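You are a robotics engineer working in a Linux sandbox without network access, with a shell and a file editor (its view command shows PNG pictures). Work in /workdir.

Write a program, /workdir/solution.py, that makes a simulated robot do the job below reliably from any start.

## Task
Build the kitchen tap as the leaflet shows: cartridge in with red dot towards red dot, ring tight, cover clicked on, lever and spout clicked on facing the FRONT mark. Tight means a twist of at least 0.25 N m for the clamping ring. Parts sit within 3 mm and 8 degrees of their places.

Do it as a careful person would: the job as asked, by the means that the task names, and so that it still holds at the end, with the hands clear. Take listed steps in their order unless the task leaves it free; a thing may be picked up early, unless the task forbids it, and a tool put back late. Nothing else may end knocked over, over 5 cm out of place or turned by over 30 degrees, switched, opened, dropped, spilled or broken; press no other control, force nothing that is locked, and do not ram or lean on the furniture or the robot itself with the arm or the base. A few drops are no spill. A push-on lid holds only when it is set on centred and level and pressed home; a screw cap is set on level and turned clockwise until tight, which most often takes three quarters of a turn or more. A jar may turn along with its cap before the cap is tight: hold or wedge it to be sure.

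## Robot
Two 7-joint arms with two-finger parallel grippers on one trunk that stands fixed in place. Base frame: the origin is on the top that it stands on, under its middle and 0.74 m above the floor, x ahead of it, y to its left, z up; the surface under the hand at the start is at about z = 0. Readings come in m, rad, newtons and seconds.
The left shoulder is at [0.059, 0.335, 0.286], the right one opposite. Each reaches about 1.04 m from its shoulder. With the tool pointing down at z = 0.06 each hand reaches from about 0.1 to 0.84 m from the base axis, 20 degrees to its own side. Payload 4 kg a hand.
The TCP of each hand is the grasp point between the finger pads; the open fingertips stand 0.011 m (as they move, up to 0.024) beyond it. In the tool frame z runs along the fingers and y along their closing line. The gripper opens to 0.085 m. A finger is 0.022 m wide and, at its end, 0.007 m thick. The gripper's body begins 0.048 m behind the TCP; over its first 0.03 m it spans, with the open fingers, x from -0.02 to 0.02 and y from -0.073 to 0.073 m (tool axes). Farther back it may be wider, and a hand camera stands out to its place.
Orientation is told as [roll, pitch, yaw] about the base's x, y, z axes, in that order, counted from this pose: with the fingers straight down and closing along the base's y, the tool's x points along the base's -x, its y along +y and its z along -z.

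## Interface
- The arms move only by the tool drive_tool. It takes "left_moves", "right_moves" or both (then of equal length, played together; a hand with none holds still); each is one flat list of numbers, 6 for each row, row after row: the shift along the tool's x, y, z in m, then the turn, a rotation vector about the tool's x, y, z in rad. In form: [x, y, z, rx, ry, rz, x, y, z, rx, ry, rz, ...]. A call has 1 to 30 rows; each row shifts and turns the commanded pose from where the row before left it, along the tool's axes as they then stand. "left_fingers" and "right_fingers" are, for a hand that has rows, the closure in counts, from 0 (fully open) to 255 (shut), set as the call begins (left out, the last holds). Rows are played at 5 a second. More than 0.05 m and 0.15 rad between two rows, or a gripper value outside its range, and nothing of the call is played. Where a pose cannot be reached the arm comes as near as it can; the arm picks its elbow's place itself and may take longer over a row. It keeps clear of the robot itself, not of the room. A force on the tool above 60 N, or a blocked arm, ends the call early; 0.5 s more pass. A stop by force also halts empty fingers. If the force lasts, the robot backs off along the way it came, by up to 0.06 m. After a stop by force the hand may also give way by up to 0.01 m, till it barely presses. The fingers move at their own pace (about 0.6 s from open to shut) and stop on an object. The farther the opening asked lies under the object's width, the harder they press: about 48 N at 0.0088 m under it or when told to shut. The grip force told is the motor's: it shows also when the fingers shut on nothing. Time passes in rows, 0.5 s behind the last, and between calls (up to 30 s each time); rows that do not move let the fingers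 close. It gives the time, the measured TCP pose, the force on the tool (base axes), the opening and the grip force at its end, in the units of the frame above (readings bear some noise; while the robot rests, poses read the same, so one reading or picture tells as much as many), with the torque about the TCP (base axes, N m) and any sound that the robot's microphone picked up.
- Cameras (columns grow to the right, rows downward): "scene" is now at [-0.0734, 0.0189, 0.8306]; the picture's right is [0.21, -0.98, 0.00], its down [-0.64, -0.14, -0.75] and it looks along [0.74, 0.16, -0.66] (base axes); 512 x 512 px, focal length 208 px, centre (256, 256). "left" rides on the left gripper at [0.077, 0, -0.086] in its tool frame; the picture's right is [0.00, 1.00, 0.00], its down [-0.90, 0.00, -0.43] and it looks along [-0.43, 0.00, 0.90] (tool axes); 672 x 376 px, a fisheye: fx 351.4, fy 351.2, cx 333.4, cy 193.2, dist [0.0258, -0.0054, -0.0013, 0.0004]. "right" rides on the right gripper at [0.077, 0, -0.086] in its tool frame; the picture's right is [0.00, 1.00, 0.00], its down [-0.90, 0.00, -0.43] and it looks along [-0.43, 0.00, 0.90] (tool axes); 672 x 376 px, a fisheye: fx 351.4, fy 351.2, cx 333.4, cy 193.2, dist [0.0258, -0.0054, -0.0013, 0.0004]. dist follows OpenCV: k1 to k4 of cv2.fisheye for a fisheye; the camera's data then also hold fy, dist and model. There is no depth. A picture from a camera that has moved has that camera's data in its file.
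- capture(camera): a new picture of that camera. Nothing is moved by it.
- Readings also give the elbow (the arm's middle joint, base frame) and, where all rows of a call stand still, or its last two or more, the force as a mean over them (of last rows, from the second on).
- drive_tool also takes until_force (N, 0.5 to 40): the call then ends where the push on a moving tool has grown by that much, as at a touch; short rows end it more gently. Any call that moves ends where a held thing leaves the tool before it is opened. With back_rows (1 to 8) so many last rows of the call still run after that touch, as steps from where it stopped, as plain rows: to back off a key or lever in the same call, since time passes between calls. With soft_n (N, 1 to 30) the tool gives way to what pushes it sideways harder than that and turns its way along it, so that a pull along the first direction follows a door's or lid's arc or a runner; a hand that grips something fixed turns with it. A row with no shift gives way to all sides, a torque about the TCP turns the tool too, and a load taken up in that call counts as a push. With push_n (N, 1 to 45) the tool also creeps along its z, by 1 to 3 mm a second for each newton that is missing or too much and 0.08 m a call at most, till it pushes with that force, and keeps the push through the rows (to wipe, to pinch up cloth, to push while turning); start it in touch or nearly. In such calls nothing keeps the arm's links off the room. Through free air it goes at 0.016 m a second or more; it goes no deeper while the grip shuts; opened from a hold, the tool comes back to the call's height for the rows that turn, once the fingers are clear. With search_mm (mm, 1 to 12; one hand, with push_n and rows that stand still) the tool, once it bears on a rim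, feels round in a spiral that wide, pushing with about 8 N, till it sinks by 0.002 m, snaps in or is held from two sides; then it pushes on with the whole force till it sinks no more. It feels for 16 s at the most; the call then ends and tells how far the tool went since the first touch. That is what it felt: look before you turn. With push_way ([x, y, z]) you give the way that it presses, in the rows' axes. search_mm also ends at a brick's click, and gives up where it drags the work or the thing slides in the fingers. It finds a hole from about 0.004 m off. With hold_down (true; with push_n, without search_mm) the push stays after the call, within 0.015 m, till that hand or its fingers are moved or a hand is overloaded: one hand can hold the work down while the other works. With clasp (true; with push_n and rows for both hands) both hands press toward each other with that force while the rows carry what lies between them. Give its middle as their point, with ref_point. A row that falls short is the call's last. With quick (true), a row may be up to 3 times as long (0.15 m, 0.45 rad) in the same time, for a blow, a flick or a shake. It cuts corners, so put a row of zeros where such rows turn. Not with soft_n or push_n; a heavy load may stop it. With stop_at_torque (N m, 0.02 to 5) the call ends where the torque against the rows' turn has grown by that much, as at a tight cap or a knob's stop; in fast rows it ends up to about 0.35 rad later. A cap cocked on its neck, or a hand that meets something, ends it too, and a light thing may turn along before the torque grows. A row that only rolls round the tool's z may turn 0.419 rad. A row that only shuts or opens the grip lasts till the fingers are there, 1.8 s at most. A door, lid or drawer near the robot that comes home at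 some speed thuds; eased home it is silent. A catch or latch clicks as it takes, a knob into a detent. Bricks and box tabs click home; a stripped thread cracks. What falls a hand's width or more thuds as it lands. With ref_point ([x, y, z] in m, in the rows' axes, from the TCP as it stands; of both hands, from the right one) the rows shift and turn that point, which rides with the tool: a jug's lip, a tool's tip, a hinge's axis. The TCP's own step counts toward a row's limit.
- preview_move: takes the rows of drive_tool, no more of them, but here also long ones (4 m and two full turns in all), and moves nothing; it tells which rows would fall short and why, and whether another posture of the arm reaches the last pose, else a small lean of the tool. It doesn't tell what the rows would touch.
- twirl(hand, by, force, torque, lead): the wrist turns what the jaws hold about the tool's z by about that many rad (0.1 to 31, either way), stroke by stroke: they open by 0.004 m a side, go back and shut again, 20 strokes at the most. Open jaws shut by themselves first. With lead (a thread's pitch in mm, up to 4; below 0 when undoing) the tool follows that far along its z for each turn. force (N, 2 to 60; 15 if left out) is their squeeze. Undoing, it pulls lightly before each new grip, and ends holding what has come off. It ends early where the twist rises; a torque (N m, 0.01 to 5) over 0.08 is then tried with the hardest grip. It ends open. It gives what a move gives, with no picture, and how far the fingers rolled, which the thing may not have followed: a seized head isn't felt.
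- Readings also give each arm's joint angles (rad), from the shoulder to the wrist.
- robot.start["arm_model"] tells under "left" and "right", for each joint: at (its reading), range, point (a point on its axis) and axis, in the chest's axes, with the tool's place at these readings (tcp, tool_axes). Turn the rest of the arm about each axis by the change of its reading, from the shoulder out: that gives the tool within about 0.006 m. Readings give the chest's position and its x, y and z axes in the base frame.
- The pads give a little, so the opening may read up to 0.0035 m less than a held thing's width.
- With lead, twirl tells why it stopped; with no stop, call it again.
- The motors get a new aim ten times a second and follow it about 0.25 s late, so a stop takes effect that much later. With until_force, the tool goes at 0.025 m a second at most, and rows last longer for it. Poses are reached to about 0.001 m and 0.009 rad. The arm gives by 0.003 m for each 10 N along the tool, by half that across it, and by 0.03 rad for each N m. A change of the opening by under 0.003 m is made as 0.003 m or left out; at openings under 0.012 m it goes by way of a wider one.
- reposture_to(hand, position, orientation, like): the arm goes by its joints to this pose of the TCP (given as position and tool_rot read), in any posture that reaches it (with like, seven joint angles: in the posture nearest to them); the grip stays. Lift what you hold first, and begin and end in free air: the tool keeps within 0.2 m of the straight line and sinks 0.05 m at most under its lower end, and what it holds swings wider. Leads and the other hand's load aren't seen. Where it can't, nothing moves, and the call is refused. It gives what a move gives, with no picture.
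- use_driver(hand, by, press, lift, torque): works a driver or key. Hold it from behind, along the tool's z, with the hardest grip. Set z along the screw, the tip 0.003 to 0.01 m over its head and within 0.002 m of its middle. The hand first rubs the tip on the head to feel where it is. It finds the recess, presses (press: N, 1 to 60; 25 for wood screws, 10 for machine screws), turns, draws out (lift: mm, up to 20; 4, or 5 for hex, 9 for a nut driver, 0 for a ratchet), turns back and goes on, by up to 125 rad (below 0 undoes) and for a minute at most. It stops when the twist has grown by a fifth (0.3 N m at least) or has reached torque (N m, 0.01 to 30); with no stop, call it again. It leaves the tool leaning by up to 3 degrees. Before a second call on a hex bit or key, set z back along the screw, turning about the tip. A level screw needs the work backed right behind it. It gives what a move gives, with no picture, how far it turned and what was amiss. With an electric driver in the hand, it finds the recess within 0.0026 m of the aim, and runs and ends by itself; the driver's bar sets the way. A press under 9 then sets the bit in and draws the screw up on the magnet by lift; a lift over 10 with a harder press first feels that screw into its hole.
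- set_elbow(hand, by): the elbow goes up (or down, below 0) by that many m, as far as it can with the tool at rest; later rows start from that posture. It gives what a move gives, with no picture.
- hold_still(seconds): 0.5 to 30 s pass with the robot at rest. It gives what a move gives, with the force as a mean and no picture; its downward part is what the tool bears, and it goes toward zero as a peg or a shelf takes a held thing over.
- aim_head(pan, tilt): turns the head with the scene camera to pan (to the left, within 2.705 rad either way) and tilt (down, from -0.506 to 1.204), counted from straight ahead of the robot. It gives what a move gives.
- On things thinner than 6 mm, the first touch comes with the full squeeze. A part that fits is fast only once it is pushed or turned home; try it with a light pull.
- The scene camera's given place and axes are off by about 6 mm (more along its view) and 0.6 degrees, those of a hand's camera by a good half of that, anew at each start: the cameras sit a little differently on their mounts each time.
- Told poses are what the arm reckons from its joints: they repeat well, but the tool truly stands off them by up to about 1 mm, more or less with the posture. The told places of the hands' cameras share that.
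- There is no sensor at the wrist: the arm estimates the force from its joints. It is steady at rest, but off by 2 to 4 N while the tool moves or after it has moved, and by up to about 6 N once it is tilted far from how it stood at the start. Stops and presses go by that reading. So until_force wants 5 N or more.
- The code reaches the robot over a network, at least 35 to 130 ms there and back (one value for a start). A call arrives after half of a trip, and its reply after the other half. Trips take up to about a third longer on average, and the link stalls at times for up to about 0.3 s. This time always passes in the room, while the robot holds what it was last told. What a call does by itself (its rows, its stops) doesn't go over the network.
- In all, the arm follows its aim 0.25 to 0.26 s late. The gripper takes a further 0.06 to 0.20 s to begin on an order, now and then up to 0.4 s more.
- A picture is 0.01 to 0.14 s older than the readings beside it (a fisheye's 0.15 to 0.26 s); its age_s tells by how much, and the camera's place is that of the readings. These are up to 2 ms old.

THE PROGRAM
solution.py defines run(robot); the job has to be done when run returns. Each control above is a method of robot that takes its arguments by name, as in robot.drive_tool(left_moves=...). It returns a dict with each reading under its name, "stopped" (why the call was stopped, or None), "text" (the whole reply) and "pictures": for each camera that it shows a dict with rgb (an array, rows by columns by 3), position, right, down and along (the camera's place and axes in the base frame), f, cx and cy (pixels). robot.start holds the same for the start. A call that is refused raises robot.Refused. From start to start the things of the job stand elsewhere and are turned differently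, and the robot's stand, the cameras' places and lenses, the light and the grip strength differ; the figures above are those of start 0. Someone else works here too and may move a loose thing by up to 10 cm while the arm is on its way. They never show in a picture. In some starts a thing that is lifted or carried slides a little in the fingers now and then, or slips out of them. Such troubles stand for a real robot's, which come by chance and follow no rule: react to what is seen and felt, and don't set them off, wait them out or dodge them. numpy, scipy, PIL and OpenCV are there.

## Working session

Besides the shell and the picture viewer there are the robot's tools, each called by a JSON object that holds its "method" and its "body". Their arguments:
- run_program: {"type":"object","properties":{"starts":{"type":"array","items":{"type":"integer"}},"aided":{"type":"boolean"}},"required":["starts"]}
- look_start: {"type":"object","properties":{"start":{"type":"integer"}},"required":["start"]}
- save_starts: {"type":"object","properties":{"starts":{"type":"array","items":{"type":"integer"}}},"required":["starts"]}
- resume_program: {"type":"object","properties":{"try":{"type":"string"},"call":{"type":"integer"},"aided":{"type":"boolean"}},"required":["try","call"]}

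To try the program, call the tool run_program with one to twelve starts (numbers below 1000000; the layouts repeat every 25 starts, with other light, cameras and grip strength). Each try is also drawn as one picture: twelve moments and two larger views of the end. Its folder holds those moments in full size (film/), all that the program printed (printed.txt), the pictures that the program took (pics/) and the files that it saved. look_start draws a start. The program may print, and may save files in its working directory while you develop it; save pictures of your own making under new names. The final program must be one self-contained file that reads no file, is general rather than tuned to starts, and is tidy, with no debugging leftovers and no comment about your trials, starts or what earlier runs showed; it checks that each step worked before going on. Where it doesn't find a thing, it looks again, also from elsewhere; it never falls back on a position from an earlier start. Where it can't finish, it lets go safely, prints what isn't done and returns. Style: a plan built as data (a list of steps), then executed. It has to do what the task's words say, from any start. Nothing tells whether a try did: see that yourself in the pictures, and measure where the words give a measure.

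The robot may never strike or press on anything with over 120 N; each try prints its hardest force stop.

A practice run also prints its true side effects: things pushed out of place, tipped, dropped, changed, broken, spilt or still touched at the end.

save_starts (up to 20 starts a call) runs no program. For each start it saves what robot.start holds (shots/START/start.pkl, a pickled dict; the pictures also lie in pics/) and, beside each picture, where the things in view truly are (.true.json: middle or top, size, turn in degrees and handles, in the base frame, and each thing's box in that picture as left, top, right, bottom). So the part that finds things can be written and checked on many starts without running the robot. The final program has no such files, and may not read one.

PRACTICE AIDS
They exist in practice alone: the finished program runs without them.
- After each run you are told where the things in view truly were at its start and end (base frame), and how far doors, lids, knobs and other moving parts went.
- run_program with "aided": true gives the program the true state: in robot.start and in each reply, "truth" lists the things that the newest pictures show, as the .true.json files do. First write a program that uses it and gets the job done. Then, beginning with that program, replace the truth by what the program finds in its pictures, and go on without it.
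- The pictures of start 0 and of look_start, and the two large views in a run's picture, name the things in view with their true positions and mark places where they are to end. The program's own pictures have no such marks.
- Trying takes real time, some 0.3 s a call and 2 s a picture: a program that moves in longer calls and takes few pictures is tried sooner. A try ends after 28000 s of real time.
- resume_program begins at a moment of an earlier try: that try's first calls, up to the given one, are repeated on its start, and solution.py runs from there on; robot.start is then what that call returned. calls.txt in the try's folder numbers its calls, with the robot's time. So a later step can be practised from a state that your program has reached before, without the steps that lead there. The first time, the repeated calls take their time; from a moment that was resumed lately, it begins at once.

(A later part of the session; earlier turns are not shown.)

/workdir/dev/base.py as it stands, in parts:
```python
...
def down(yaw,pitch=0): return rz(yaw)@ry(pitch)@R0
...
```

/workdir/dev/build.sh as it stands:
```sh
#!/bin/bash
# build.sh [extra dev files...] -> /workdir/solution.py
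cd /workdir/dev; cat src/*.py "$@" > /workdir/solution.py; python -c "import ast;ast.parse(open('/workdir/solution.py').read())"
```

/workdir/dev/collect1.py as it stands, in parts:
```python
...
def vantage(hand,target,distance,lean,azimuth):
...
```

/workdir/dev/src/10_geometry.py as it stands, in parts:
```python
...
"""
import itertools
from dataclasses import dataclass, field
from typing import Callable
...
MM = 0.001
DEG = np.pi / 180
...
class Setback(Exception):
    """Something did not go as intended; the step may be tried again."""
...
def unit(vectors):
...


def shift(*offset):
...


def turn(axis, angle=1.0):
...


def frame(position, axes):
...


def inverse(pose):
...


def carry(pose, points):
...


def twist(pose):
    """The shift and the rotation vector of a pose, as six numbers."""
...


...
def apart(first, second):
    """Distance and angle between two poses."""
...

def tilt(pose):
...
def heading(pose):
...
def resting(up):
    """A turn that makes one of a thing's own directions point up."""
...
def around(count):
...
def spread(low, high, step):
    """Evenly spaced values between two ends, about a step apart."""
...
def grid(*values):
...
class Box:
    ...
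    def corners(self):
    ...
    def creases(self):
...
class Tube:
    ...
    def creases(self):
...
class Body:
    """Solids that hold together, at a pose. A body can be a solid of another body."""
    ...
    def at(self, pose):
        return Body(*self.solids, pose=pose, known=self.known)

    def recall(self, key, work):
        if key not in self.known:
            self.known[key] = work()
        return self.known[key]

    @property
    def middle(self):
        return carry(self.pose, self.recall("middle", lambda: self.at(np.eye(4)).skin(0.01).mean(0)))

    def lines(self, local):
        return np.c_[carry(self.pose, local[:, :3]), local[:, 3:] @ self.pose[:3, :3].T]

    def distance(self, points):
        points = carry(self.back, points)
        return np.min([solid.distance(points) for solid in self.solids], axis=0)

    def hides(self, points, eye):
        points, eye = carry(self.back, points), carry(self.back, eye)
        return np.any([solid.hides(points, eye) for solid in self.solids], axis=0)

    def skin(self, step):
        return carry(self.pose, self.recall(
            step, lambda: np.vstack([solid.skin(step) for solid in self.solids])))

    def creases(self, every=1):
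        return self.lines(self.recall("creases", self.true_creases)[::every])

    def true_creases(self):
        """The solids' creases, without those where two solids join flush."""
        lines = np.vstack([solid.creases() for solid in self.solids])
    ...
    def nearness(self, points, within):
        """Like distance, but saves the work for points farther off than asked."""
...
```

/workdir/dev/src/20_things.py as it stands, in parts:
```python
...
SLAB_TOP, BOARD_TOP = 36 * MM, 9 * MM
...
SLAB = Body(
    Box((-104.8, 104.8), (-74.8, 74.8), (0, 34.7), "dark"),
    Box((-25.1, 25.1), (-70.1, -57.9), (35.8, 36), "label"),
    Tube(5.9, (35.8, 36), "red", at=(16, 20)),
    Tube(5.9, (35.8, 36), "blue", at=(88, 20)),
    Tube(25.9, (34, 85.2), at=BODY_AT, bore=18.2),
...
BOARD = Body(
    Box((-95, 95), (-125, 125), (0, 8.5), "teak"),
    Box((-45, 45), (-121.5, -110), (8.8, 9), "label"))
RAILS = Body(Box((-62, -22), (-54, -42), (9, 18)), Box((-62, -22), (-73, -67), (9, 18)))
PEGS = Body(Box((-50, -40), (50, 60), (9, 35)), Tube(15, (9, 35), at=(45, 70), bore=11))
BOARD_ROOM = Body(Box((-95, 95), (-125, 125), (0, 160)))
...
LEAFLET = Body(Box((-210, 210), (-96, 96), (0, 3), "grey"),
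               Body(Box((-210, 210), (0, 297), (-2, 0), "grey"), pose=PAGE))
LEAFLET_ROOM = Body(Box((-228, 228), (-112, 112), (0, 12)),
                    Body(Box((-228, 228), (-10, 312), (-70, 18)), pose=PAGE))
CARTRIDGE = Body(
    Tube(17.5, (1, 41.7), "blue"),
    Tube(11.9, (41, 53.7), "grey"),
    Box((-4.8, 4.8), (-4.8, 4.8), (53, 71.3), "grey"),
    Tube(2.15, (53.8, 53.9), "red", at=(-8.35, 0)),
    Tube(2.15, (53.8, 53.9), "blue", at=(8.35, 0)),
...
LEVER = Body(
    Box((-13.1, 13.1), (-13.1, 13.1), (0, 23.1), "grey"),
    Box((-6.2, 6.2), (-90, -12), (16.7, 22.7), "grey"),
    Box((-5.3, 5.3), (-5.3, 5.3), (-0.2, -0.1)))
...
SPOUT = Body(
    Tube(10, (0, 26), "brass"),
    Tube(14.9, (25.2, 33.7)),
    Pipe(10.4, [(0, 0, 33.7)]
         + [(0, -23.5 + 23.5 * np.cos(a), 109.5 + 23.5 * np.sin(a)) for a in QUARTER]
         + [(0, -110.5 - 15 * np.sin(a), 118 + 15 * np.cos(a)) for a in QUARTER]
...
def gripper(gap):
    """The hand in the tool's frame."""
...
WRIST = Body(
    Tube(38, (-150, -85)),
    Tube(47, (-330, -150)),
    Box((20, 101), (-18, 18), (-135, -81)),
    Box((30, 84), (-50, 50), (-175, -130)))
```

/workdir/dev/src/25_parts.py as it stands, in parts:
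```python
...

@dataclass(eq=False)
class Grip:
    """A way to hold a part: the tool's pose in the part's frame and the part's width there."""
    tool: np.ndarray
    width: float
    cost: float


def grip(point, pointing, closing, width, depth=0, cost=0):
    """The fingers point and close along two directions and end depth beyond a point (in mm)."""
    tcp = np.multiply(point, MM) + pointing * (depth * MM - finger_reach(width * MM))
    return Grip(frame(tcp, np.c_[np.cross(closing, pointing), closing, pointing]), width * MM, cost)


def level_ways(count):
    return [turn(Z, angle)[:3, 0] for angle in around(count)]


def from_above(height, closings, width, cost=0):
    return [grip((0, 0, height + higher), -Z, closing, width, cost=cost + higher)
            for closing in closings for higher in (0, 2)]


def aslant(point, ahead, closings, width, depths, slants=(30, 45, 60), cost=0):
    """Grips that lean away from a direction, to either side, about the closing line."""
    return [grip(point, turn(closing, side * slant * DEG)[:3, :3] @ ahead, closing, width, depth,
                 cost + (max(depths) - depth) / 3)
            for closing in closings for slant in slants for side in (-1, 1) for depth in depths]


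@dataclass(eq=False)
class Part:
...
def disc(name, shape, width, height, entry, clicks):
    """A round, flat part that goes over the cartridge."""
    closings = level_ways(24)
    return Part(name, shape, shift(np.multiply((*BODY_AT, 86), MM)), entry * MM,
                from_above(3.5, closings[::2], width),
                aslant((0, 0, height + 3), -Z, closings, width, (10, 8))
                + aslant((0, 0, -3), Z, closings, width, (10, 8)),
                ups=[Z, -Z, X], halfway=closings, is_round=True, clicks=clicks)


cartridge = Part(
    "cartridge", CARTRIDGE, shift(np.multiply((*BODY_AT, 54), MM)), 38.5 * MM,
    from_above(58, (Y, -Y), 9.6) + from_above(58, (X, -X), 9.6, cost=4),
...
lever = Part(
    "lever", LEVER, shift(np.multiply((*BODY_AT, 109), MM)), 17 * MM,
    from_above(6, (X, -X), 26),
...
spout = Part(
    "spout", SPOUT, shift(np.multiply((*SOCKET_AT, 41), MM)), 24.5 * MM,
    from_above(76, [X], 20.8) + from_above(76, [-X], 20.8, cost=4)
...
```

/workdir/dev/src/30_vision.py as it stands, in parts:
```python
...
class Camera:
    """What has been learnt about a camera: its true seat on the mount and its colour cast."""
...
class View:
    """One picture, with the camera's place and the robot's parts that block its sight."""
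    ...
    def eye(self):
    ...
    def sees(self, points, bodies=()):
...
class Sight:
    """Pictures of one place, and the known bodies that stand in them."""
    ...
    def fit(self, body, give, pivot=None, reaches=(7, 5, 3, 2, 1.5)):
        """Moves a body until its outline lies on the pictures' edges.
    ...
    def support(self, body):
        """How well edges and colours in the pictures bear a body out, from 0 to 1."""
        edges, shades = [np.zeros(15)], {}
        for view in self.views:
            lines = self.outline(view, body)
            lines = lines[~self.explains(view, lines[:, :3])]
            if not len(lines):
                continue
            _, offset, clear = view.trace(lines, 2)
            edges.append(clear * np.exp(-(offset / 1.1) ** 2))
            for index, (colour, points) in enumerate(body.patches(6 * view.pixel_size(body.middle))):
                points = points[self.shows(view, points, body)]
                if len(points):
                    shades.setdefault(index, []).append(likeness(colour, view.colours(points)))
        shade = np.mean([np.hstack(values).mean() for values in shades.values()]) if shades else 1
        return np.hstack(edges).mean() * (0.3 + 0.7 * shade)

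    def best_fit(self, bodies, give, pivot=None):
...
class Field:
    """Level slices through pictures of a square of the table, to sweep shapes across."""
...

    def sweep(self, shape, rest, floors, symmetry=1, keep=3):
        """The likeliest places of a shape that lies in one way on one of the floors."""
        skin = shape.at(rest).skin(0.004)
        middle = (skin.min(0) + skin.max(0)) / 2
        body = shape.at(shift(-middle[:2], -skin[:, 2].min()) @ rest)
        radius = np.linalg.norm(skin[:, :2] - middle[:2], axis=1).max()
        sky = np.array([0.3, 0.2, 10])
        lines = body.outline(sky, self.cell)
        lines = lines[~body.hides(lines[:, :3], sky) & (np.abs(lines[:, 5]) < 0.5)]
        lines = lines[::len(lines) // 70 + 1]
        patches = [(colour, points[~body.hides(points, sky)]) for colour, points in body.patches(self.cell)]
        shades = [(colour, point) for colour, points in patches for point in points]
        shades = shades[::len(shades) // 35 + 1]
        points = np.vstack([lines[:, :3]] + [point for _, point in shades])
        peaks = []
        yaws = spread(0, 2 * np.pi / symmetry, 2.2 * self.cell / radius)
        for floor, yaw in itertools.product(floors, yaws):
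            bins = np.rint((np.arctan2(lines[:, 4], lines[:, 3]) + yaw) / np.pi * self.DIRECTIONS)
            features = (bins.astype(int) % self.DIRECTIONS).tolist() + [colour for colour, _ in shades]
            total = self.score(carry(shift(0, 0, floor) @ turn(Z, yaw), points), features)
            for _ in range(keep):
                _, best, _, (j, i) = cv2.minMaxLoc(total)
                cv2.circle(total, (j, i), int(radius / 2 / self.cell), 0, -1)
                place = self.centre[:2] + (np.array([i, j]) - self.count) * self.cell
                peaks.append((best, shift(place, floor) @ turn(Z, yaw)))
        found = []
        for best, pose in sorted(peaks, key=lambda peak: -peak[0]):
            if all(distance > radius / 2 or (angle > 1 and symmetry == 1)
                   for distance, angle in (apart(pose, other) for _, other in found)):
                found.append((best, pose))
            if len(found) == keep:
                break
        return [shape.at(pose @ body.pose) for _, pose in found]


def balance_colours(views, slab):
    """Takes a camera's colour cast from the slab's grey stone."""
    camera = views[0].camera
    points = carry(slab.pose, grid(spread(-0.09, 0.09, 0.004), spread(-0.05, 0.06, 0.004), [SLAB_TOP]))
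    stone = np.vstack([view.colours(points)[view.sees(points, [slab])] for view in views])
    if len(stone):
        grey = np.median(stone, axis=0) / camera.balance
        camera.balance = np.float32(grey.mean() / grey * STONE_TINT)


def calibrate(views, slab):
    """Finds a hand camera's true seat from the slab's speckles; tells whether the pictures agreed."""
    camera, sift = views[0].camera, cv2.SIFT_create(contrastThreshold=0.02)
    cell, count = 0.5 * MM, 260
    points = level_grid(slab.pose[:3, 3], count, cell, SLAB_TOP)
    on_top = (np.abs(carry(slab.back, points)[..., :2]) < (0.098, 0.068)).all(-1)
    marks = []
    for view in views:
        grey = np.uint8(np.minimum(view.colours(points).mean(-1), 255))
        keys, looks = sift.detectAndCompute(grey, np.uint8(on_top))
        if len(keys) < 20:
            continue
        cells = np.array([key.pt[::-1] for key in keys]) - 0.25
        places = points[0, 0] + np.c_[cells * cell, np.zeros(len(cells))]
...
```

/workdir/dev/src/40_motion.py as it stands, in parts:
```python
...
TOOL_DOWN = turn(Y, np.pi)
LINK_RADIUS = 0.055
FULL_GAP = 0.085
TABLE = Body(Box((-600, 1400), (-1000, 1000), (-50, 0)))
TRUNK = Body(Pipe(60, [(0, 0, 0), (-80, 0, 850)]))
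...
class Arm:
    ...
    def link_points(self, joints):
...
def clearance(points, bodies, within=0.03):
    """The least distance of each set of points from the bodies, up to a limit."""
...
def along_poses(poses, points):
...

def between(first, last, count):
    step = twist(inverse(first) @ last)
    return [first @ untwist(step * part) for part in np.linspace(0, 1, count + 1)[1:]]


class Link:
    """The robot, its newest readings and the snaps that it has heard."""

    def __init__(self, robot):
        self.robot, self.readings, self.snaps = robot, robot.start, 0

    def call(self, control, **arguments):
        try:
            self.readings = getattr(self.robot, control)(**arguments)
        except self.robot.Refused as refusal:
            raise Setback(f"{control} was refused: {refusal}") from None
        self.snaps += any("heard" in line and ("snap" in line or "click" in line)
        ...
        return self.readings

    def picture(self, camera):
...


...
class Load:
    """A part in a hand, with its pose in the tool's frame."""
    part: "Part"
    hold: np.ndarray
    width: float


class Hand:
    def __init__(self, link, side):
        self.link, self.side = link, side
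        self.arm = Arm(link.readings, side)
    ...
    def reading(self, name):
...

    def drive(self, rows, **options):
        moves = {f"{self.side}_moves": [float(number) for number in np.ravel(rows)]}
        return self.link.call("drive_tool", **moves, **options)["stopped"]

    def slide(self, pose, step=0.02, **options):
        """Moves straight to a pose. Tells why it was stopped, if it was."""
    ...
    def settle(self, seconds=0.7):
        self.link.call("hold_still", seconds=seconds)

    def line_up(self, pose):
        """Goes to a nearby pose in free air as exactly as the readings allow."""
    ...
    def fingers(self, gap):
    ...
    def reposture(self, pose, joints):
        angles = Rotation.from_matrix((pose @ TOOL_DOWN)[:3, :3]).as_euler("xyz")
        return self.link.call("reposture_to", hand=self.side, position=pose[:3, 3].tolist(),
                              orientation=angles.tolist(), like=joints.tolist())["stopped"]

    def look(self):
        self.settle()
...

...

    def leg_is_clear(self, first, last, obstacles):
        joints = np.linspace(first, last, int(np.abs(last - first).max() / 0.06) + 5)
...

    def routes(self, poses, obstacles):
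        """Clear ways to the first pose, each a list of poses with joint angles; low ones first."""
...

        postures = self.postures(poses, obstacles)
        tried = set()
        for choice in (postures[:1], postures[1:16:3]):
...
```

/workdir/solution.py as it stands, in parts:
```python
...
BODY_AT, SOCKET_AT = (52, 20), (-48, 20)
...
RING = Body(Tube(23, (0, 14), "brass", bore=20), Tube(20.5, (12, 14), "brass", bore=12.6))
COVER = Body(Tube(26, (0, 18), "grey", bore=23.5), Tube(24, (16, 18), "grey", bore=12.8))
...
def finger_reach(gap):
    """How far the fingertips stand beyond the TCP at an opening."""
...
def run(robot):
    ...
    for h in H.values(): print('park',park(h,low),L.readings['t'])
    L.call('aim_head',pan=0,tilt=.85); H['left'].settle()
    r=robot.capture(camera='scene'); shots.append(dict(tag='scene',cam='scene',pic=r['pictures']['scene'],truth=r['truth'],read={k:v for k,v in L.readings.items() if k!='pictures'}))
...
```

View /workdir/tmp/a.png

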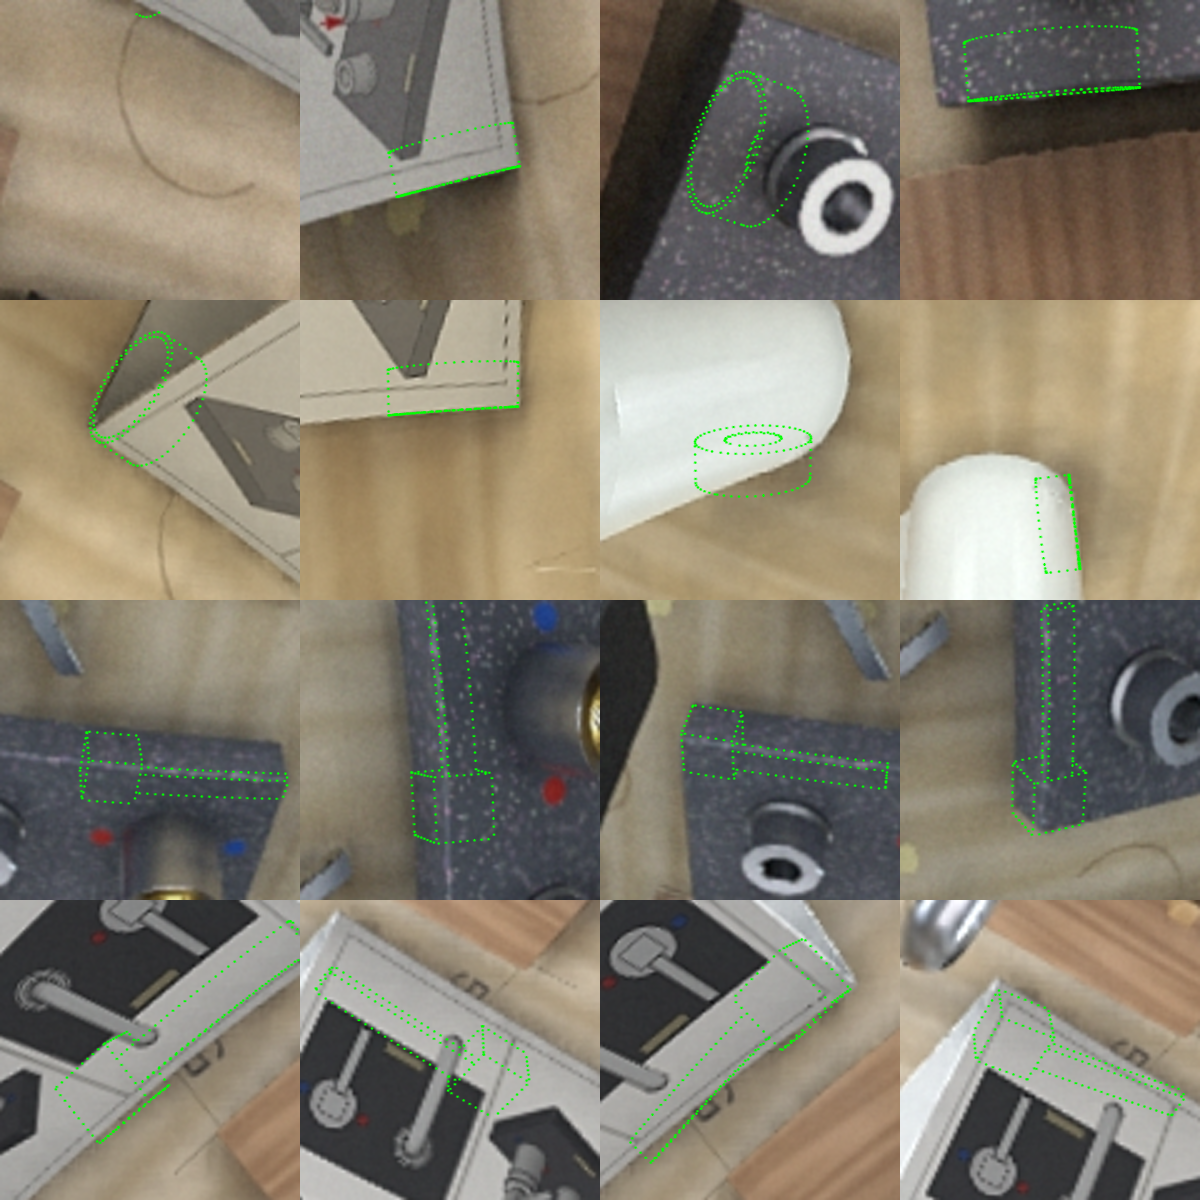

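```bash
cd /workdir; python - <<'E'
p='dev/src/30_vision.py'; s=open(p).read()
s=s.replace("[np.zeros(15)], {}","[np.zeros(30)], {}")
open(p,'w').write(s)

p='dev/src/25_parts.py'; s=open(p).read()
s=s.replace('''@dataclass(eq=False)
class Part:
    name: str
    shape: Body
    seat: np.ndarray      # its pose on the slab when it is fitted
    entry: float          # how far above the seat it begins to enter
    grips: list           # ways to hold it for fitting
    handles: list         # more ways to hold it, for turning it over
    ups: list             # its own directions that may point up when it lies loose
    halfway: list = ()    # those that it is set down with between two quarter turns
    holder: np.ndarray = None     # its pose on its board, if that has a holder for it
    spins: int = 1        # in how many turns about its axis it looks nearly the same
    is_round: bool = False
    clicks: bool = True
''','''@dataclass(eq=False)
class Thing:
    """Something that stands flat on the table."""
    name: str
    shape: Body
    room: Body = None     # what the arms keep out of, if that is more than its shape


@dataclass(eq=False)
class Part:
    name: str
    shape: Body
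    board: Thing          # where it is laid out
    seat: np.ndarray      # its pose on the slab when it is fitted
    entry: float          # how far above the seat it begins to enter
    grips: list           # ways to hold it for fitting
    handles: list         # more ways to hold it, for turning it over
    ups: list             # its own directions that may point up when it lies loose
    halfway: list = ()    # those that it is set down with between two quarter turns
    holder: np.ndarray = None     # its pose on the board, if that has a holder for it
    spins: int = 1        # in how many turns about its axis it looks nearly the same
    is_round: bool = False
    clicks: bool = True


slab = Thing("slab", SLAB)
leaflet = Thing("leaflet", LEAFLET, LEAFLET_ROOM)
valve_board = Thing("valve parts board", Body(BOARD, RAILS))
spout_board = Thing("spout parts board", Body(BOARD, PEGS))
BOARDS = [valve_board, spout_board]
''')
s=s.replace("Part(name, shape, shift(","Part(name, shape, valve_board, shift(")
s=s.replace('"cartridge", CARTRIDGE, ','"cartridge", CARTRIDGE, valve_board, ').replace('"lever", LEVER, ','"lever", LEVER, spout_board, ').replace('"spout", SPOUT, ','"spout", SPOUT, spout_board, ')
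open(p,'w').write(s)

p='dev/src/30_vision.py'; s=open(p).read()
s=s.replace("def balance_colours(views, slab):","def balance_colours(views, stone):").replace('''    points = carry(slab.pose, grid(spread(-0.09, 0.09, 0.004), spread(-0.05, 0.06, 0.004), [SLAB_TOP]))
    stone = np.vstack([view.colours(points)[view.sees(points, [slab])] for view in views])
    if len(stone):
        grey = np.median(stone, axis=0) / camera.balance''','''    points = carry(stone.pose, grid(spread(-0.09, 0.09, 0.004), spread(-0.05, 0.06, 0.004), [SLAB_TOP]))
    colours = np.vstack([view.colours(points)[view.sees(points, [stone])] for view in views])
    if len(colours):
        grey = np.median(colours, axis=0) / camera.balance''')
a=s.index('def calibrate(')
s=s[:a]+s[a:].replace('views, slab)','views, stone)').replace('slab.pose','stone.pose').replace('slab.back','stone.back').replace('[slab]','[stone]')
open(p,'w').write(s)

p='dev/src/40_motion.py'; s=open(p).read()
a=s.index('    def look(self):'); b=s.index('    def leg_is_clear')
s=s[:a]+'''    def vantage(self, target, distance, lean, azimuth):
        """The tool's pose from which its camera looks at a point."""
        out = (turn(Z, azimuth) @ turn(Y, lean))[:3, 2]
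        right = -turn(Z, azimuth)[:3, 1]
        axes = np.c_[right, np.cross(right, out), -out]
        return frame(target + out * distance, axes) @ turn(X, -6 * DEG) @ inverse(self.lens)

    def postures(self, poses, obstacles):
        """Joint angles at the first pose from which all poses are reached, by rising cost."""
        joints, awkward = self.arm.postures(poses)
        if not len(awkward):
            return []
        links = np.hstack([self.arm.link_points(each) for each in joints])
        free = clearance(links, obstacles, 0.1) > LINK_RADIUS + 0.025
        cost = awkward + np.abs(joints[0] - self.joints) @ (0.4, 0.4, 0.4, 0.2, 0.3, 0.3, 0.1)
        return [(cost[index], joints[0, index]) for index in np.argsort(cost) if free[index]]

    def hull(self):
        """Points all over the hand and what it holds, in the tool's frame."""
        points = [finger_points(self.gap, 0.015), WRIST.skin(0.03)]
        if self.load:
            points.append(self.load.part.shape.at(self.load.hold).skin(0.01))
        return np.vstack(points)

'''+s[b:]
s=s.replace("        postures = self.postures(poses, obstacles)\n","        postures = [joints for _, joints in self.postures(poses, obstacles)]\n")
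s=s.replace('''def between(''','''@functools.lru_cache(64)
def finger_points(gap, step):
    body = gripper(gap)
    return np.vstack([body.skin(step)] + [box.corners() for box in body.solids])


def has_room(poses, gaps, obstacles):
    """Whether the hand, at each of the openings, touches nothing at any of the poses."""
    if clearance(along_poses(poses, WRIST.skin(0.012)), obstacles, 0.01).min() < 0.007:
        return False
    return all(clearance(along_poses(poses, finger_points(gap, step)), obstacles, 0.003).min() > MM
               for step in (0.03, 0.005) for gap in gaps)


def between(''')
s=s.replace('''    def drive(self, rows, **options):
        moves = {f"{self.side}_moves": [float(number) for number in np.ravel(rows)]}
        return self.link.call("drive_tool", **moves, **options)["stopped"]
''','''    @property
    def held(self):
        """What it holds, where that now is."""
        return self.load.part.shape.at(self.pose @ self.load.hold)

    def do(self, control, **arguments):
        """Runs a control and makes sure that the load is still there. Tells why it was stopped."""
        stopped = self.link.call(control, **arguments)["stopped"]
        if self.load and self.gap < 0.6 * self.load.width - 2 * MM:
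            lost, self.load = Slip(self.load.part, self.held), None
            raise lost
        return stopped

    def drive(self, rows, **options):
        moves = {f"{self.side}_moves": [float(number) for number in np.ravel(rows)]}
        return self.do("drive_tool", **moves, **options)
''')
s=s.replace('''        self.link.call("hold_still", seconds=seconds)
''','''        self.do("hold_still", seconds=seconds)

    def rise(self, height):
        self.slide(shift(0, 0, height) @ self.pose)

    def bear_down(self, force, seconds=1, **options):
        """Pushes straight down. The push stays until the next move takes it back."""
        way = (-Z @ self.pose[:3, :3]).tolist()
        self.drive(np.zeros((int(5 * seconds), 6)), push_n=force, push_way=way, **options)
''')
s=s.replace('''        return self.link.call("reposture_to", hand=self.side, position=pose[:3, 3].tolist(),
                              orientation=angles.tolist(), like=joints.tolist())["stopped"]
''','''        stopped = self.do("reposture_to", hand=self.side, position=pose[:3, 3].tolist(),
                          orientation=angles.tolist(), like=joints.tolist())
        if stopped or apart(self.pose, pose)[0] > 0.01:
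            raise Setback(f"the {self.side} hand was stopped on its way ({stopped})")
''')
s=s.replace('''class Link:''','''class Refusal(Setback):
    """The robot would not begin a move."""


class Slip(Setback):
    """A part has left the fingers."""

    def __init__(self, part, body):
        super().__init__(f"the {part.name} slipped out of the fingers")
        self.part, self.body = part, body


class Link:''').replace('raise Setback(f"{control} was refused','raise Refusal(f"{control} was refused')
s=s.replace('''    part: "Part"
''','''    part: Part
''')
s+='''
    def reach(self, options, obstacles):
        """Goes to the first pose of the easiest option, and tells which that was, or None.

        An option is a cost and the poses that the hand has to be able to go on to.
        """
        ranked = sorted((cost + posture[0], index) for index, (cost, poses) in enumerate(options)
                        for posture in self.postures(poses, obstacles)[:1])
        for _, index in ranked[:8]:
            for route in itertools.islice(self.routes(options[index][1], obstacles), 4):
                try:
                    for pose, joints in route:
                        self.reposture(pose, joints)
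                    return index
                except Refusal:
                    continue
        return None
'''
open(p,'w').write(s)
p='dev/src/10_geometry.py'; s=open(p).read()
s=s.replace("import itertools\n","import functools\nimport itertools\n")
open(p,'w').write(s)
E
cat > dev/src/50_bench.py <<'E'


# ---------------------------------------------------------------------------- the bench

FLOORS = (0, BOARD_TOP, 18 * MM, SLAB_TOP)

# How readily a fit shifts (mm) and turns (degrees) a body along and about x, y and z.
FLAT_GIVE = (20, 20, 1, 0.2, 0.2, 5)
LOOSE_GIVE = (4, 4, 4, 8, 8, 10)
SPIN_GIVE = (1, 1, 1, 2, 2, 15)
CLOSE_GIVE = (1, 1, 0.4, 0.5, 0.5, 1)
SLAB_GIVE = (1, 1, 0.4, 0.05, 0.05, 0.2)
GRIP_GIVE = (1.5, 0.4, 0.5, 0.7, 2, 1.5)
SLIDE_GIVE = (3, 1, 3, 2, 6, 4)

LIKELY, SURE = 0.22, 0.3


class Bench:
    """What stands where on the table, as last seen."""

    def __init__(self):
        self.places = {}
        self.fitted = []
        self.unexplored = []

    def seat(self, part):
        return self.places[slab] @ part.seat

    def body(self, thing):
        return thing.shape.at(self.seat(thing) if thing in self.fitted else self.places[thing])

    def things(self, without):
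        return [thing for thing in {**self.places, **dict.fromkeys(self.fitted)} if thing not in without]

    def sight(self, views, *without, more=()):
        return Sight(views, [*map(self.body, self.things(without)), *more])

    def obstacles(self, *without):
        return [TABLE, *self.unexplored] + [
            thing.room.at(self.places[thing]) if getattr(thing, "room", None) else self.body(thing)
            for thing in self.things(without)]

    def offset(self, part, pose):
        """How far a part is from its seat: sideways, in height and in angle."""
        off = inverse(self.seat(part)) @ pose
        angle = tilt(off) if part.is_round else apart(off, np.eye(4))[1]
        return np.linalg.norm(off[:2, 3]), off[2, 3], angle

    def has_entered(self, part):
        aside, height, angle = self.offset(part, self.places[part])
        return aside < 2.5 * MM and height < part.entry - 2.5 * MM and angle < 6 * DEG

    def could_lie(self, part, body):
        """Whether a part would rest on something there, and not in it."""
        skin = body.skin(0.004)
        others = [TABLE] + [self.body(thing) for thing in self.things([part])]
        room = np.min([other.nearness(skin, 0.01) for other in others], axis=0)
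        on_leaflet = leaflet.room.at(self.places[leaflet]).nearness(skin, 0.01) < 0
        return room.min() < 5 * MM and np.mean(room < -3 * MM) < 0.1 and on_leaflet.mean() < 0.5

    def flat_candidates(self, shape, sight, centre, half, cell):
        """Where a flat-standing shape may be in the pictures, the likeliest first."""
        seeds = Field(sight, centre, half, cell).sweep(shape, np.eye(4), [0], keep=6)
        bodies = [sight.fit(seed.at(seed.pose @ turn(Z, yaw)), FLAT_GIVE, reaches=(6, 4, 3, 2, 1.5))
                  for seed in seeds for yaw in around(2)]
        return self.ranked(bodies, sight)

    def part_candidates(self, part, views, centre):
        """Where a part may be in the pictures, the likeliest first."""
        sight = self.sight(views, part)
        slices = Field(sight, centre, 0.24, 2.5 * MM)
        seeds = [seed for up in part.ups for seed in slices.sweep(
            part.shape, resting(up), FLOORS, 100 if part.is_round and abs(up[2]) == 1 else 1, keep=4)]
        seeds += [part.shape.at(self.seat(part) @ shift(0, 0, height)) for height in (0, part.entry)]
        if part.holder is not None:
            seeds.append(part.shape.at(self.places[part.board] @ part.holder))
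        bodies = [sight.fit(seed, LOOSE_GIVE) for seed in seeds]
        return self.ranked([body for body in bodies if self.could_lie(part, body)], sight)

    @staticmethod
    def ranked(bodies, sight):
        kept = []
        for support, body in sorted(zip(map(sight.support, bodies), bodies), key=lambda pair: -pair[0]):
            if support > LIKELY and all(np.linalg.norm(body.middle - other.middle) > 0.02 for other in kept):
                kept.append(body)
        return kept

    def free_spots(self, part, near):
        """Places on the boards with room around them, the nearest first."""
        spots = np.vstack([carry(self.places[board], grid(spread(-0.07, 0.07, 0.02), spread(-0.1, 0.1, 0.02),
                                                          [BOARD_TOP])) for board in BOARDS])
        room = clearance(spots[:, None] + 0.02 * Z, self.obstacles(part, *BOARDS)[1:] + [
            board.shape.solids[1].at(self.places[board]) for board in BOARDS], 0.08)
        order = np.argsort(np.linalg.norm(spots - near, axis=1) - 3 * room)
        return [spot for spot, free in zip(spots[order], room[order]) if free > 0.035]
E
```

```text
(no output)
```

```bash
cd /workdir; grep -h -i "twirl" runs/01[0-6]*/printed.txt | cut -c1-420 | head -12; grep -h -i -E "felt|spiral|first touch" runs/01[0-6]*/printed.txt | cut -c1-300 | head -8; ls runs/016_start16/pics | head -5; head -c 600 runs/016_start16/calls.txt
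```

```text
twirl: t=176.9 p=[483.4  43.4 113.1] rot=[ 0.  -0.2 31.2] F=[1.7, 1.1, 0.7] T=[-0.21, 0.37, 0.0] gap=67.5 ff=0.0 fingers rolled: 17.104 | strokes: 6
twirl: t=203.3 p=[482.9  43.1 113. ] rot=[1.000e-01 1.000e-01 1.587e+02] F=[0.3, 0.0, -0.8] T=[0.05, 0.06, 0.08] gap=67.5 ff=0.1 fingers rolled: 1.658 | strokes: 3 | stopped: the twist at the wrist rose to the torque asked for
twirl: t=78.3 p=[484.4  45.9 129. ] rot=[ 1.000e-01 -7.000e-01 -1.453e+02] F=[1.5, 0.2, 0.5] T=[0.09, 0.09, 0.21] gap=23.5 ff=36.5 fingers rolled: 3.665 | strokes: 2 | stopped: the grip shut on nothing
twirl: t=96.1 p=[484.5  44.6 133.7] rot=[  0.8  -0.7 179.4] F=[-0.7, -0.5, -0.6] T=[0.12, -0.17, -0.1] gap=35.4 ff=0.0 fingers rolled: 0.506 | strokes: 2 | stopped: the twist at the wrist rose to the torque asked for
twirl: t=118.2 p=[482.1  43.6 124.6] rot=[-1.  -0.9 34.9] F=[1.4, 1.1, -0.1] T=[-0.19, -0.06, 0.09] gap=67.7 ff=0.2 fingers rolled: 16.232 | strokes: 6
twirl: t=179.9 p=[482.3  43.4 125.8] rot=[-0.9 -0.5 34.6] F=[0.5, 1.1, 0.2] T=[-0.19, 0.05, 0.08] gap=67.7 ff=0.0 fingers rolled: 12.566 | strokes: 5
twirl: t=241.2 p=[481.1  43.9 125.8] rot=[-0.9  0.  33.9] F=[0.0, 1.3, -0.5] T=[-0.33, -0.12, -0.06] gap=67.7 ff=0.1 fingers rolled: 12.566 | strokes: 5
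twirl: t=99.0 p=[483.6  49.2 147.2] rot=[   0.6    1.3 -144.1] F=[0.9, -1.8, 0.4] T=[0.2, 0.11, -0.13] gap=23.8 ff=39.9 fingers rolled: 6.807 | strokes: 3 | stopped: the grip shut on nothing
twirl: t=110.5 p=[483.8  49.2 147.4] rot=[   0.3    1.7 -153. ] F=[2.3, 0.0, 0.6] T=[-0.02, 0.5, -0.07] gap=35.6 ff=0.0 fingers rolled: 0.035 | strokes: 2 | stopped: the twist at the wrist rose to the torque asked for
search: t=322.3 p=[487.7  45.8 150. ] rot=[  -0.2    0.  -176.2] F=[-4.7, 2.5, 6.5] T=[-0.47, -0.09, 0.05] gap=0.0 ff=32.2 the left tool went since the first touch: [0.0041, 0.0026, 0.0]
search: t=375.0 p=[488.9 -58.7 179.5] rot=[   0.9    0.8 -175.9] F=[1.1, -2.0, 4.5] T=[-0.29, -0.36, 0.1] gap=20.7 ff=40.6 the left tool went since the first touch: [-0.0019, -0.0021, -0.0001]
cart: t=31.4 p=[483.4  45.2 136.9] rot=[ -0.4  -0.5 -85.9] F=[0.2, -0.9, 2.2] T=[0.15, -0.12, 0.08] gap=9.9 ff=37.2 the right tool went since the first touch: [0.0005, 0.0007, -0.036] | stopped in row 10 (right hand): it sank and bears again, or is held from two sides; the commanded pose is now the 
search: t=183.9 p=[484.4  43.2 140.7] rot=[   0.2    0.2 -177. ] F=[-0.4, -0.9, 1.7] T=[0.09, 0.02, -0.06] gap=25.8 ff=37.0 the left tool went since the first touch: [0.0003, -0.0003, -0.0098] | stopped in row 10 (left hand): it sank and bears again, or is held from two sides; the commanded pose is 
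cart: t=28.5 p=[483.7  43.8 137.2] rot=[ -0.3  -0.2 -85.9] F=[-0.9, 0.6, 2.3] T=[-0.17, -0.21, 0.04] gap=10.0 ff=47.7 the right tool went since the first touch: [0.0008, 0.0001, -0.0362] | stopped in row 10 (right hand): it sank and bears again, or is held from two sides; the commanded pose is now t
search: t=343.6 p=[481.9  44.7 141.1] rot=[   0.8    1.3 -176. ] F=[0.9, 0.0, 1.1] T=[0.27, 0.09, -0.08] gap=26.0 ff=47.7 the left tool went since the first touch: [-0.002, 0.0008, 0.0002] | stopped in row 10 (left hand): it sank and bears again, or is held from two sides; the commanded pose is now 
cart: t=38.8 p=[485.   40.3 161.8] rot=[ -0.1   1.1 -85.3] F=[-0.9, 4.6, 9.0] T=[0.02, 0.53, 0.05] gap=9.9 ff=40.2 the right tool went since the first touch: [0.002, -0.0033, -0.0117]
search: t=195.8 p=[485.   42.1 149.6] rot=[  -1.    -0.4 -175.6] F=[0.1, -0.4, 0.2] T=[0.09, -0.02, 0.13] gap=26.1 ff=40.0 the left tool went since the first touch: [0.0011, -0.0013, -0.0061] | stopped in row 10 (left hand): it sank and bears again, or is held from two sides; the commanded pose is n
000_left.json
000_left.png
000_right.json
000_right.png
000_scene.json
1 13.6 s reposture_to
2 15.8 s drive_tool
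3 18.7 s drive_tool
4 20.2 s hold_still
5 20.3 s capture
6 23.2 s drive_tool
7 24.8 s hold_still
8 24.8 s capture
9 26.3 s drive_tool
10 27.8 s hold_still
11 27.9 s capture
12 30.8 s drive_tool
13 32.4 s hold_still
14 32.4 s capture
```

```bash
cd /workdir; cat > dev/src/25_parts.py <<'E'


# ---------------------------------------------------------------------------- parts and grips

@dataclass(eq=False)
class Grip:
    """A way to hold a part: the tool's pose in the part's frame and the part's width there."""
    tool: np.ndarray
    width: float
    cost: float = 0


def grip_at(point, pointing, closing, width, depth=0, cost=0):
    """The fingers point and close along two directions and end depth beyond a point (in mm)."""
    tcp = np.multiply(point, MM) + pointing * (depth * MM - finger_reach(width * MM))
    return Grip(frame(tcp, np.c_[np.cross(closing, pointing), closing, pointing]), width * MM, cost)


def level_ways(count):
    return [turn(Z, angle)[:3, 0] for angle in around(count)]


def from_above(height, closings, width, cost=0):
    return [grip_at((0, 0, height + higher), -Z, closing, width, cost=cost + 2 * higher)
            for closing in closings for higher in (0, 2)]


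def aslant(point, ahead, closings, width, depths, slants=(30, 45, 60), cost=0):
    """Grips that lean away from a direction, to either side, about the closing line."""
    return [grip_at(point, turn(closing, side * slant * DEG)[:3, :3] @ ahead, closing, width, depth,
                    cost + (max(depths) - depth) / 2)
            for closing in closings for slant in slants for side in (-1, 1) for depth in depths]


@dataclass(eq=False)
class Thing:
    name: str
    shape: Body
    room: Body = None       # what the arms keep out of, if that is more than its shape
    ups: list = (Z,)        # its own directions that may point up when it lies loose
    floors: list = (0,)     # the heights that it may lie on
    spins: int = 2          # in how many turns about its axis it looks nearly the same
    is_round: bool = False


@dataclass(eq=False)
class Part(Thing):
    floors: list = (0, BOARD_TOP, 18 * MM, SLAB_TOP)
    spins: int = 1
    board: Thing = None         # where it is laid out
    holder: np.ndarray = None   # its pose on that board, if there is a holder for it
    seat: np.ndarray = None     # its pose on the slab when it is fitted
    entry: float = 0            # how far above the seat it begins to enter
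    clicks: bool = False
    grips: list = ()            # ways to hold it for fitting
    handles: list = ()          # more ways to hold it, for turning it over
    stands: list = ()           # sets of ups to set it down with: upright first, then halfway


def seat_at(place, height):
    return shift(np.multiply((*place, height), MM))


def disc(name, shape, width, height, **more):
    """A round, flat part that goes over the cartridge."""
    closings = level_ways(24)
    return Part(name, shape, ups=[Z, -Z, X], is_round=True, board=valve_board,
                seat=seat_at(BODY_AT, 86), grips=from_above(3.5, closings[::2], width),
                handles=aslant((0, 0, height + 3), -Z, closings, width, (10, 8))
                + aslant((0, 0, -3), Z, closings, width, (10, 8)),
                stands=[[Z], closings], **more)


slab = Thing("slab", SLAB)
leaflet = Thing("leaflet", LEAFLET, LEAFLET_ROOM)
any_board = Thing("board", BOARD)
valve_board = Thing("valve parts board", Body(BOARD, RAILS))
spout_board = Thing("spout parts board", Body(BOARD, PEGS))
BOARDS = [valve_board, spout_board]

cartridge = Part(
    "cartridge", CARTRIDGE, ups=[Z, X], spins=8, board=valve_board,
    seat=seat_at(BODY_AT, 54), entry=38.5 * MM,
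    grips=from_above(58, (Y, -Y), 9.6) + from_above(58, (X, -X), 9.6, cost=3),
    handles=aslant((0, 0, 26), -Z, level_ways(24), 35, (9, 5), slants=(30, 45, 60, 75)),
    stands=[[Z], level_ways(24)])

ring = disc("clamping ring", RING, 45.7, 13.7, entry=9.5 * MM)
cover = disc("cover", COVER, 51.7, 17.7, entry=13.5 * MM, clicks=True)

lever = Part(
    "lever", LEVER, ups=[Z, unit(Z + 0.22 * Y), -Z, X, -X, -Y], board=spout_board,
    holder=shift(-0.045, 0.055, 0.018), seat=seat_at(BODY_AT, 109), entry=17 * MM, clicks=True,
    grips=from_above(6, (X, -X), 26),
    handles=aslant((0, 0, 11.5), -Z, (X, -X), 26, (6, 3), slants=range(30, 166, 15))
    + aslant((0, 0, 11.5), Y, (Z, -Z), 23, (6, 3), slants=range(30, 121, 15)),
    stands=[[Z], [-Y]])

spout = Part(
    "spout", SPOUT, ups=[Z, X, -X], board=spout_board,
    holder=shift(0.045, 0.07, 0.009) @ turn(X, 3 * DEG),
    seat=seat_at(SOCKET_AT, 41), entry=24.5 * MM, clicks=True,
    grips=from_above(76, [X], 20.8) + from_above(76, [-X], 20.8, cost=3)
    + aslant((0, 0, 75), -Z, (Y, -Y), 20.8, (4, 2), slants=(40, 50, 60), cost=12),
    handles=aslant((0, 0, 95), -Z, (Y, -Y), 20.8, (7,), slants=(90,)),
    stands=[[X, -X]])

PARTS = [cartridge, ring, cover, lever, spout]
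E
cat > dev/src/50_bench.py <<'E'


# ---------------------------------------------------------------------------- the bench

# How readily a fit shifts (mm) and turns (degrees) a body along and about x, y and z.
FLAT_GIVE = (10, 10, 1, 0.2, 0.2, 5)
LOOSE_GIVE = (4, 4, 4, 8, 8, 10)
SPIN_GIVE = (1, 1, 1, 2, 2, 15)
CLOSE_GIVE = (1, 1, 0.4, 0.5, 0.5, 1)
SLAB_GIVE = (1, 1, 1, 0.1, 0.1, 0.2)
GRIP_GIVE = (1.5, 0.4, 0.5, 0.7, 2, 1.5)
SLIDE_GIVE = (3, 1, 3, 2, 6, 4)

# The support from which a thing is worth a closer look, and from which it counts as seen.
LIKELY, SURE = 0.2, 0.3


class Bench:
    """What stands where on the table, as last seen."""

    def __init__(self):
        self.places = {}
        self.fitted = []
        self.unexplored = []

    def seat(self, part):
        return self.places[slab] @ part.seat

    def body(self, thing):
        return thing.shape.at(self.seat(thing) if thing in self.fitted else self.places[thing])

    def things(self, *without):
        return [thing for thing in self.places if thing not in without]

    def sight(self, views, *without, more=()):
        return Sight(views, [*map(self.body, self.things(*without)), *more])

    def obstacles(self, *without):
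        return [TABLE, *self.unexplored] + [
            thing.room.at(self.places[thing]) if thing.room else self.body(thing)
            for thing in self.things(*without)]

    def offset(self, part, pose):
        """How far a pose of a part is from its seat: sideways, in height and in angle."""
        off = inverse(self.seat(part)) @ pose
        angle = tilt(off) if part.is_round else apart(off, np.eye(4))[1]
        return np.linalg.norm(off[:2, 3]), off[2, 3], angle

    def has_entered(self, part):
        aside, height, angle = self.offset(part, self.places[part])
        return aside < 2.5 * MM and height < part.entry - 2.5 * MM and angle < 7 * DEG

    def could_lie(self, thing, body):
        """Whether a body would rest on something where it is, and not stick in it."""
        skin = body.skin(0.004 if thing in PARTS else 0.02)
        others = [TABLE, *map(self.body, self.things(thing))]
        room = np.min([other.nearness(skin, 0.01) for other in others], axis=0)
        covered = np.min([other.nearness(skin, 0.01) for other in self.obstacles(thing)], axis=0)
        return room.min() < 5 * MM and np.mean(room < -3 * MM) < 0.1 and np.mean(covered < -MM) < 0.5

    def candidates(self, thing, views, centre, half, cell=2.5 * MM):
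        """Where in a square a thing may be, with the support for each place; the best first."""
        sight = self.sight(views, thing)
        slices = Field(sight, centre, half, cell)
        seeds = [seed for up in thing.ups for seed in slices.sweep(
            thing.shape, resting(up), thing.floors, thing.is_round and abs(up[2]) == 1)]
        seeds += [thing.shape.at(pose) for pose in self.usual_poses(thing)
                  if np.abs(pose[:2, 3] - centre[:2]).max() < half]
        give, spin_give = (LOOSE_GIVE, SPIN_GIVE) if thing in PARTS else (FLAT_GIVE, FLAT_GIVE)
        bodies = [sight.fit(seed, give) for seed in seeds]
        rated = [(sight.support(body), body) for body in bodies if self.could_lie(thing, body)]
        kept = []
        for support, body in sorted(rated, key=lambda pair: -pair[0]):
            if support > LIKELY / 2 and all(np.linalg.norm(body.middle - other.middle) > 0.02
                                            for _, other in kept):
                body = sight.best_fit([body.at(body.pose @ turn(Z, angle))
                                       for angle in around(thing.spins)], spin_give)
                kept.append((sight.support(body), body))
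        return sorted([pair for pair in kept if pair[0] > LIKELY], key=lambda pair: -pair[0])

    def usual_poses(self, thing):
        poses = [self.places[thing]] if thing in self.places else []
        if thing in PARTS:
            poses += [self.seat(thing) @ shift(0, 0, part * thing.entry) for part in (0, 0.5, 1)]
            if thing.holder is not None:
                poses.append(self.places[thing.board] @ thing.holder)
        return poses

    def note(self, thing, views, centre, half, cell=2.5 * MM):
        """Notes a thing at its likeliest place in the pictures. Tells whether it has one."""
        found = self.candidates(thing, views, centre, half, cell)
        if found:
            self.places[thing] = found[0][1].pose
        return bool(found)

    def refresh(self, views, centre):
        """Follows whatever near a point is no longer where it was."""
        for thing in self.things(leaflet, *self.fitted):
            body, sight = self.body(thing), self.sight(views, thing)
            if (np.linalg.norm(body.middle - centre) < 0.22
                    and sight.support(sight.fit(body, CLOSE_GIVE)) < SURE):
                self.note(thing, views, body.middle, 0.15)

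    def search_spots(self, part, first):
        """Points around which to look for a part, in order."""
        spots = [first] + [self.body(thing).middle for thing in (part.board, slab, *BOARDS)]
        spots += [first + 0.2 * way for way in level_ways(6)]
        kept = []
        for spot in spots:
            if all(np.linalg.norm(spot[:2] - other[:2]) > 0.08 for other in kept):
                kept.append(np.r_[spot[:2], 0.02])
        return kept

    def free_spots(self, part, near):
        """Places on the boards with room around them; near and roomy ones first."""
        on_board = grid(spread(-0.07, 0.07, 0.028), spread(-0.1, 0.1, 0.028), [BOARD_TOP])
        spots = np.vstack([carry(self.places[board], on_board) for board in BOARDS])
        others = [fixture.at(self.places[board]) for board, fixture in zip(BOARDS, (RAILS, PEGS))]
        others += [self.body(thing) for thing in self.things(part, *BOARDS)]
        room = clearance(spots[:, None] + 0.01 * Z, others, 0.07)
        order = np.argsort(np.linalg.norm(spots - near, axis=1) - 4 * room)
        return spots[order][room[order] > 0.03]
E
cat > dev/src/60_lookout.py <<'E'


# ---------------------------------------------------------------------------- looking

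HEAD_AIMS = [(0, 0.85), (0, 1.1), (0.5, 0.85), (-0.5, 0.85), (0, 0.6)]
PARK_HEIGHT = 0.42
UNSEEN = Body(Box((150, 1400), (-1000, 1000), (-50, 300)))

# Standpoints of a hand's camera: its distance, its lean and its azimuth (in degrees, from the
# way that the arm reaches), and how far aside of the target it aims.
SLAB_VIEWS = [(0.27, 15, -130, 0.03, 0), (0.23, 40, -75, 0, 0.04), (0.21, 20, -20, -0.03, 0),
              (0.24, 42, 30, 0, -0.04), (0.21, 22, 80, 0.02, 0.02), (0.25, 35, 130, 0, 0)]
WIDE_VIEWS = [(0.34, 18, azimuth, 0, 0) for azimuth in (110, 0, -110)]
CLOSE_VIEWS = [(0.16, 35, azimuth, 0, 0) for azimuth in (-70, 70)]


class Lookout:
    """Works with one hand at a time and keeps the bench up to date."""

    def __init__(self, robot):
        self.link = Link(robot)
        self.hands = [Hand(self.link, side) for side in ("left", "right")]
        self.hand = None
        self.bench = Bench()

    def obstacles(self, *without):
        idle = [body for hand in self.hands if hand is not self.hand for body in hand.bodies()]
        return [*self.bench.obstacles(*without), TRUNK, *idle]

    def hands_for(self, point):
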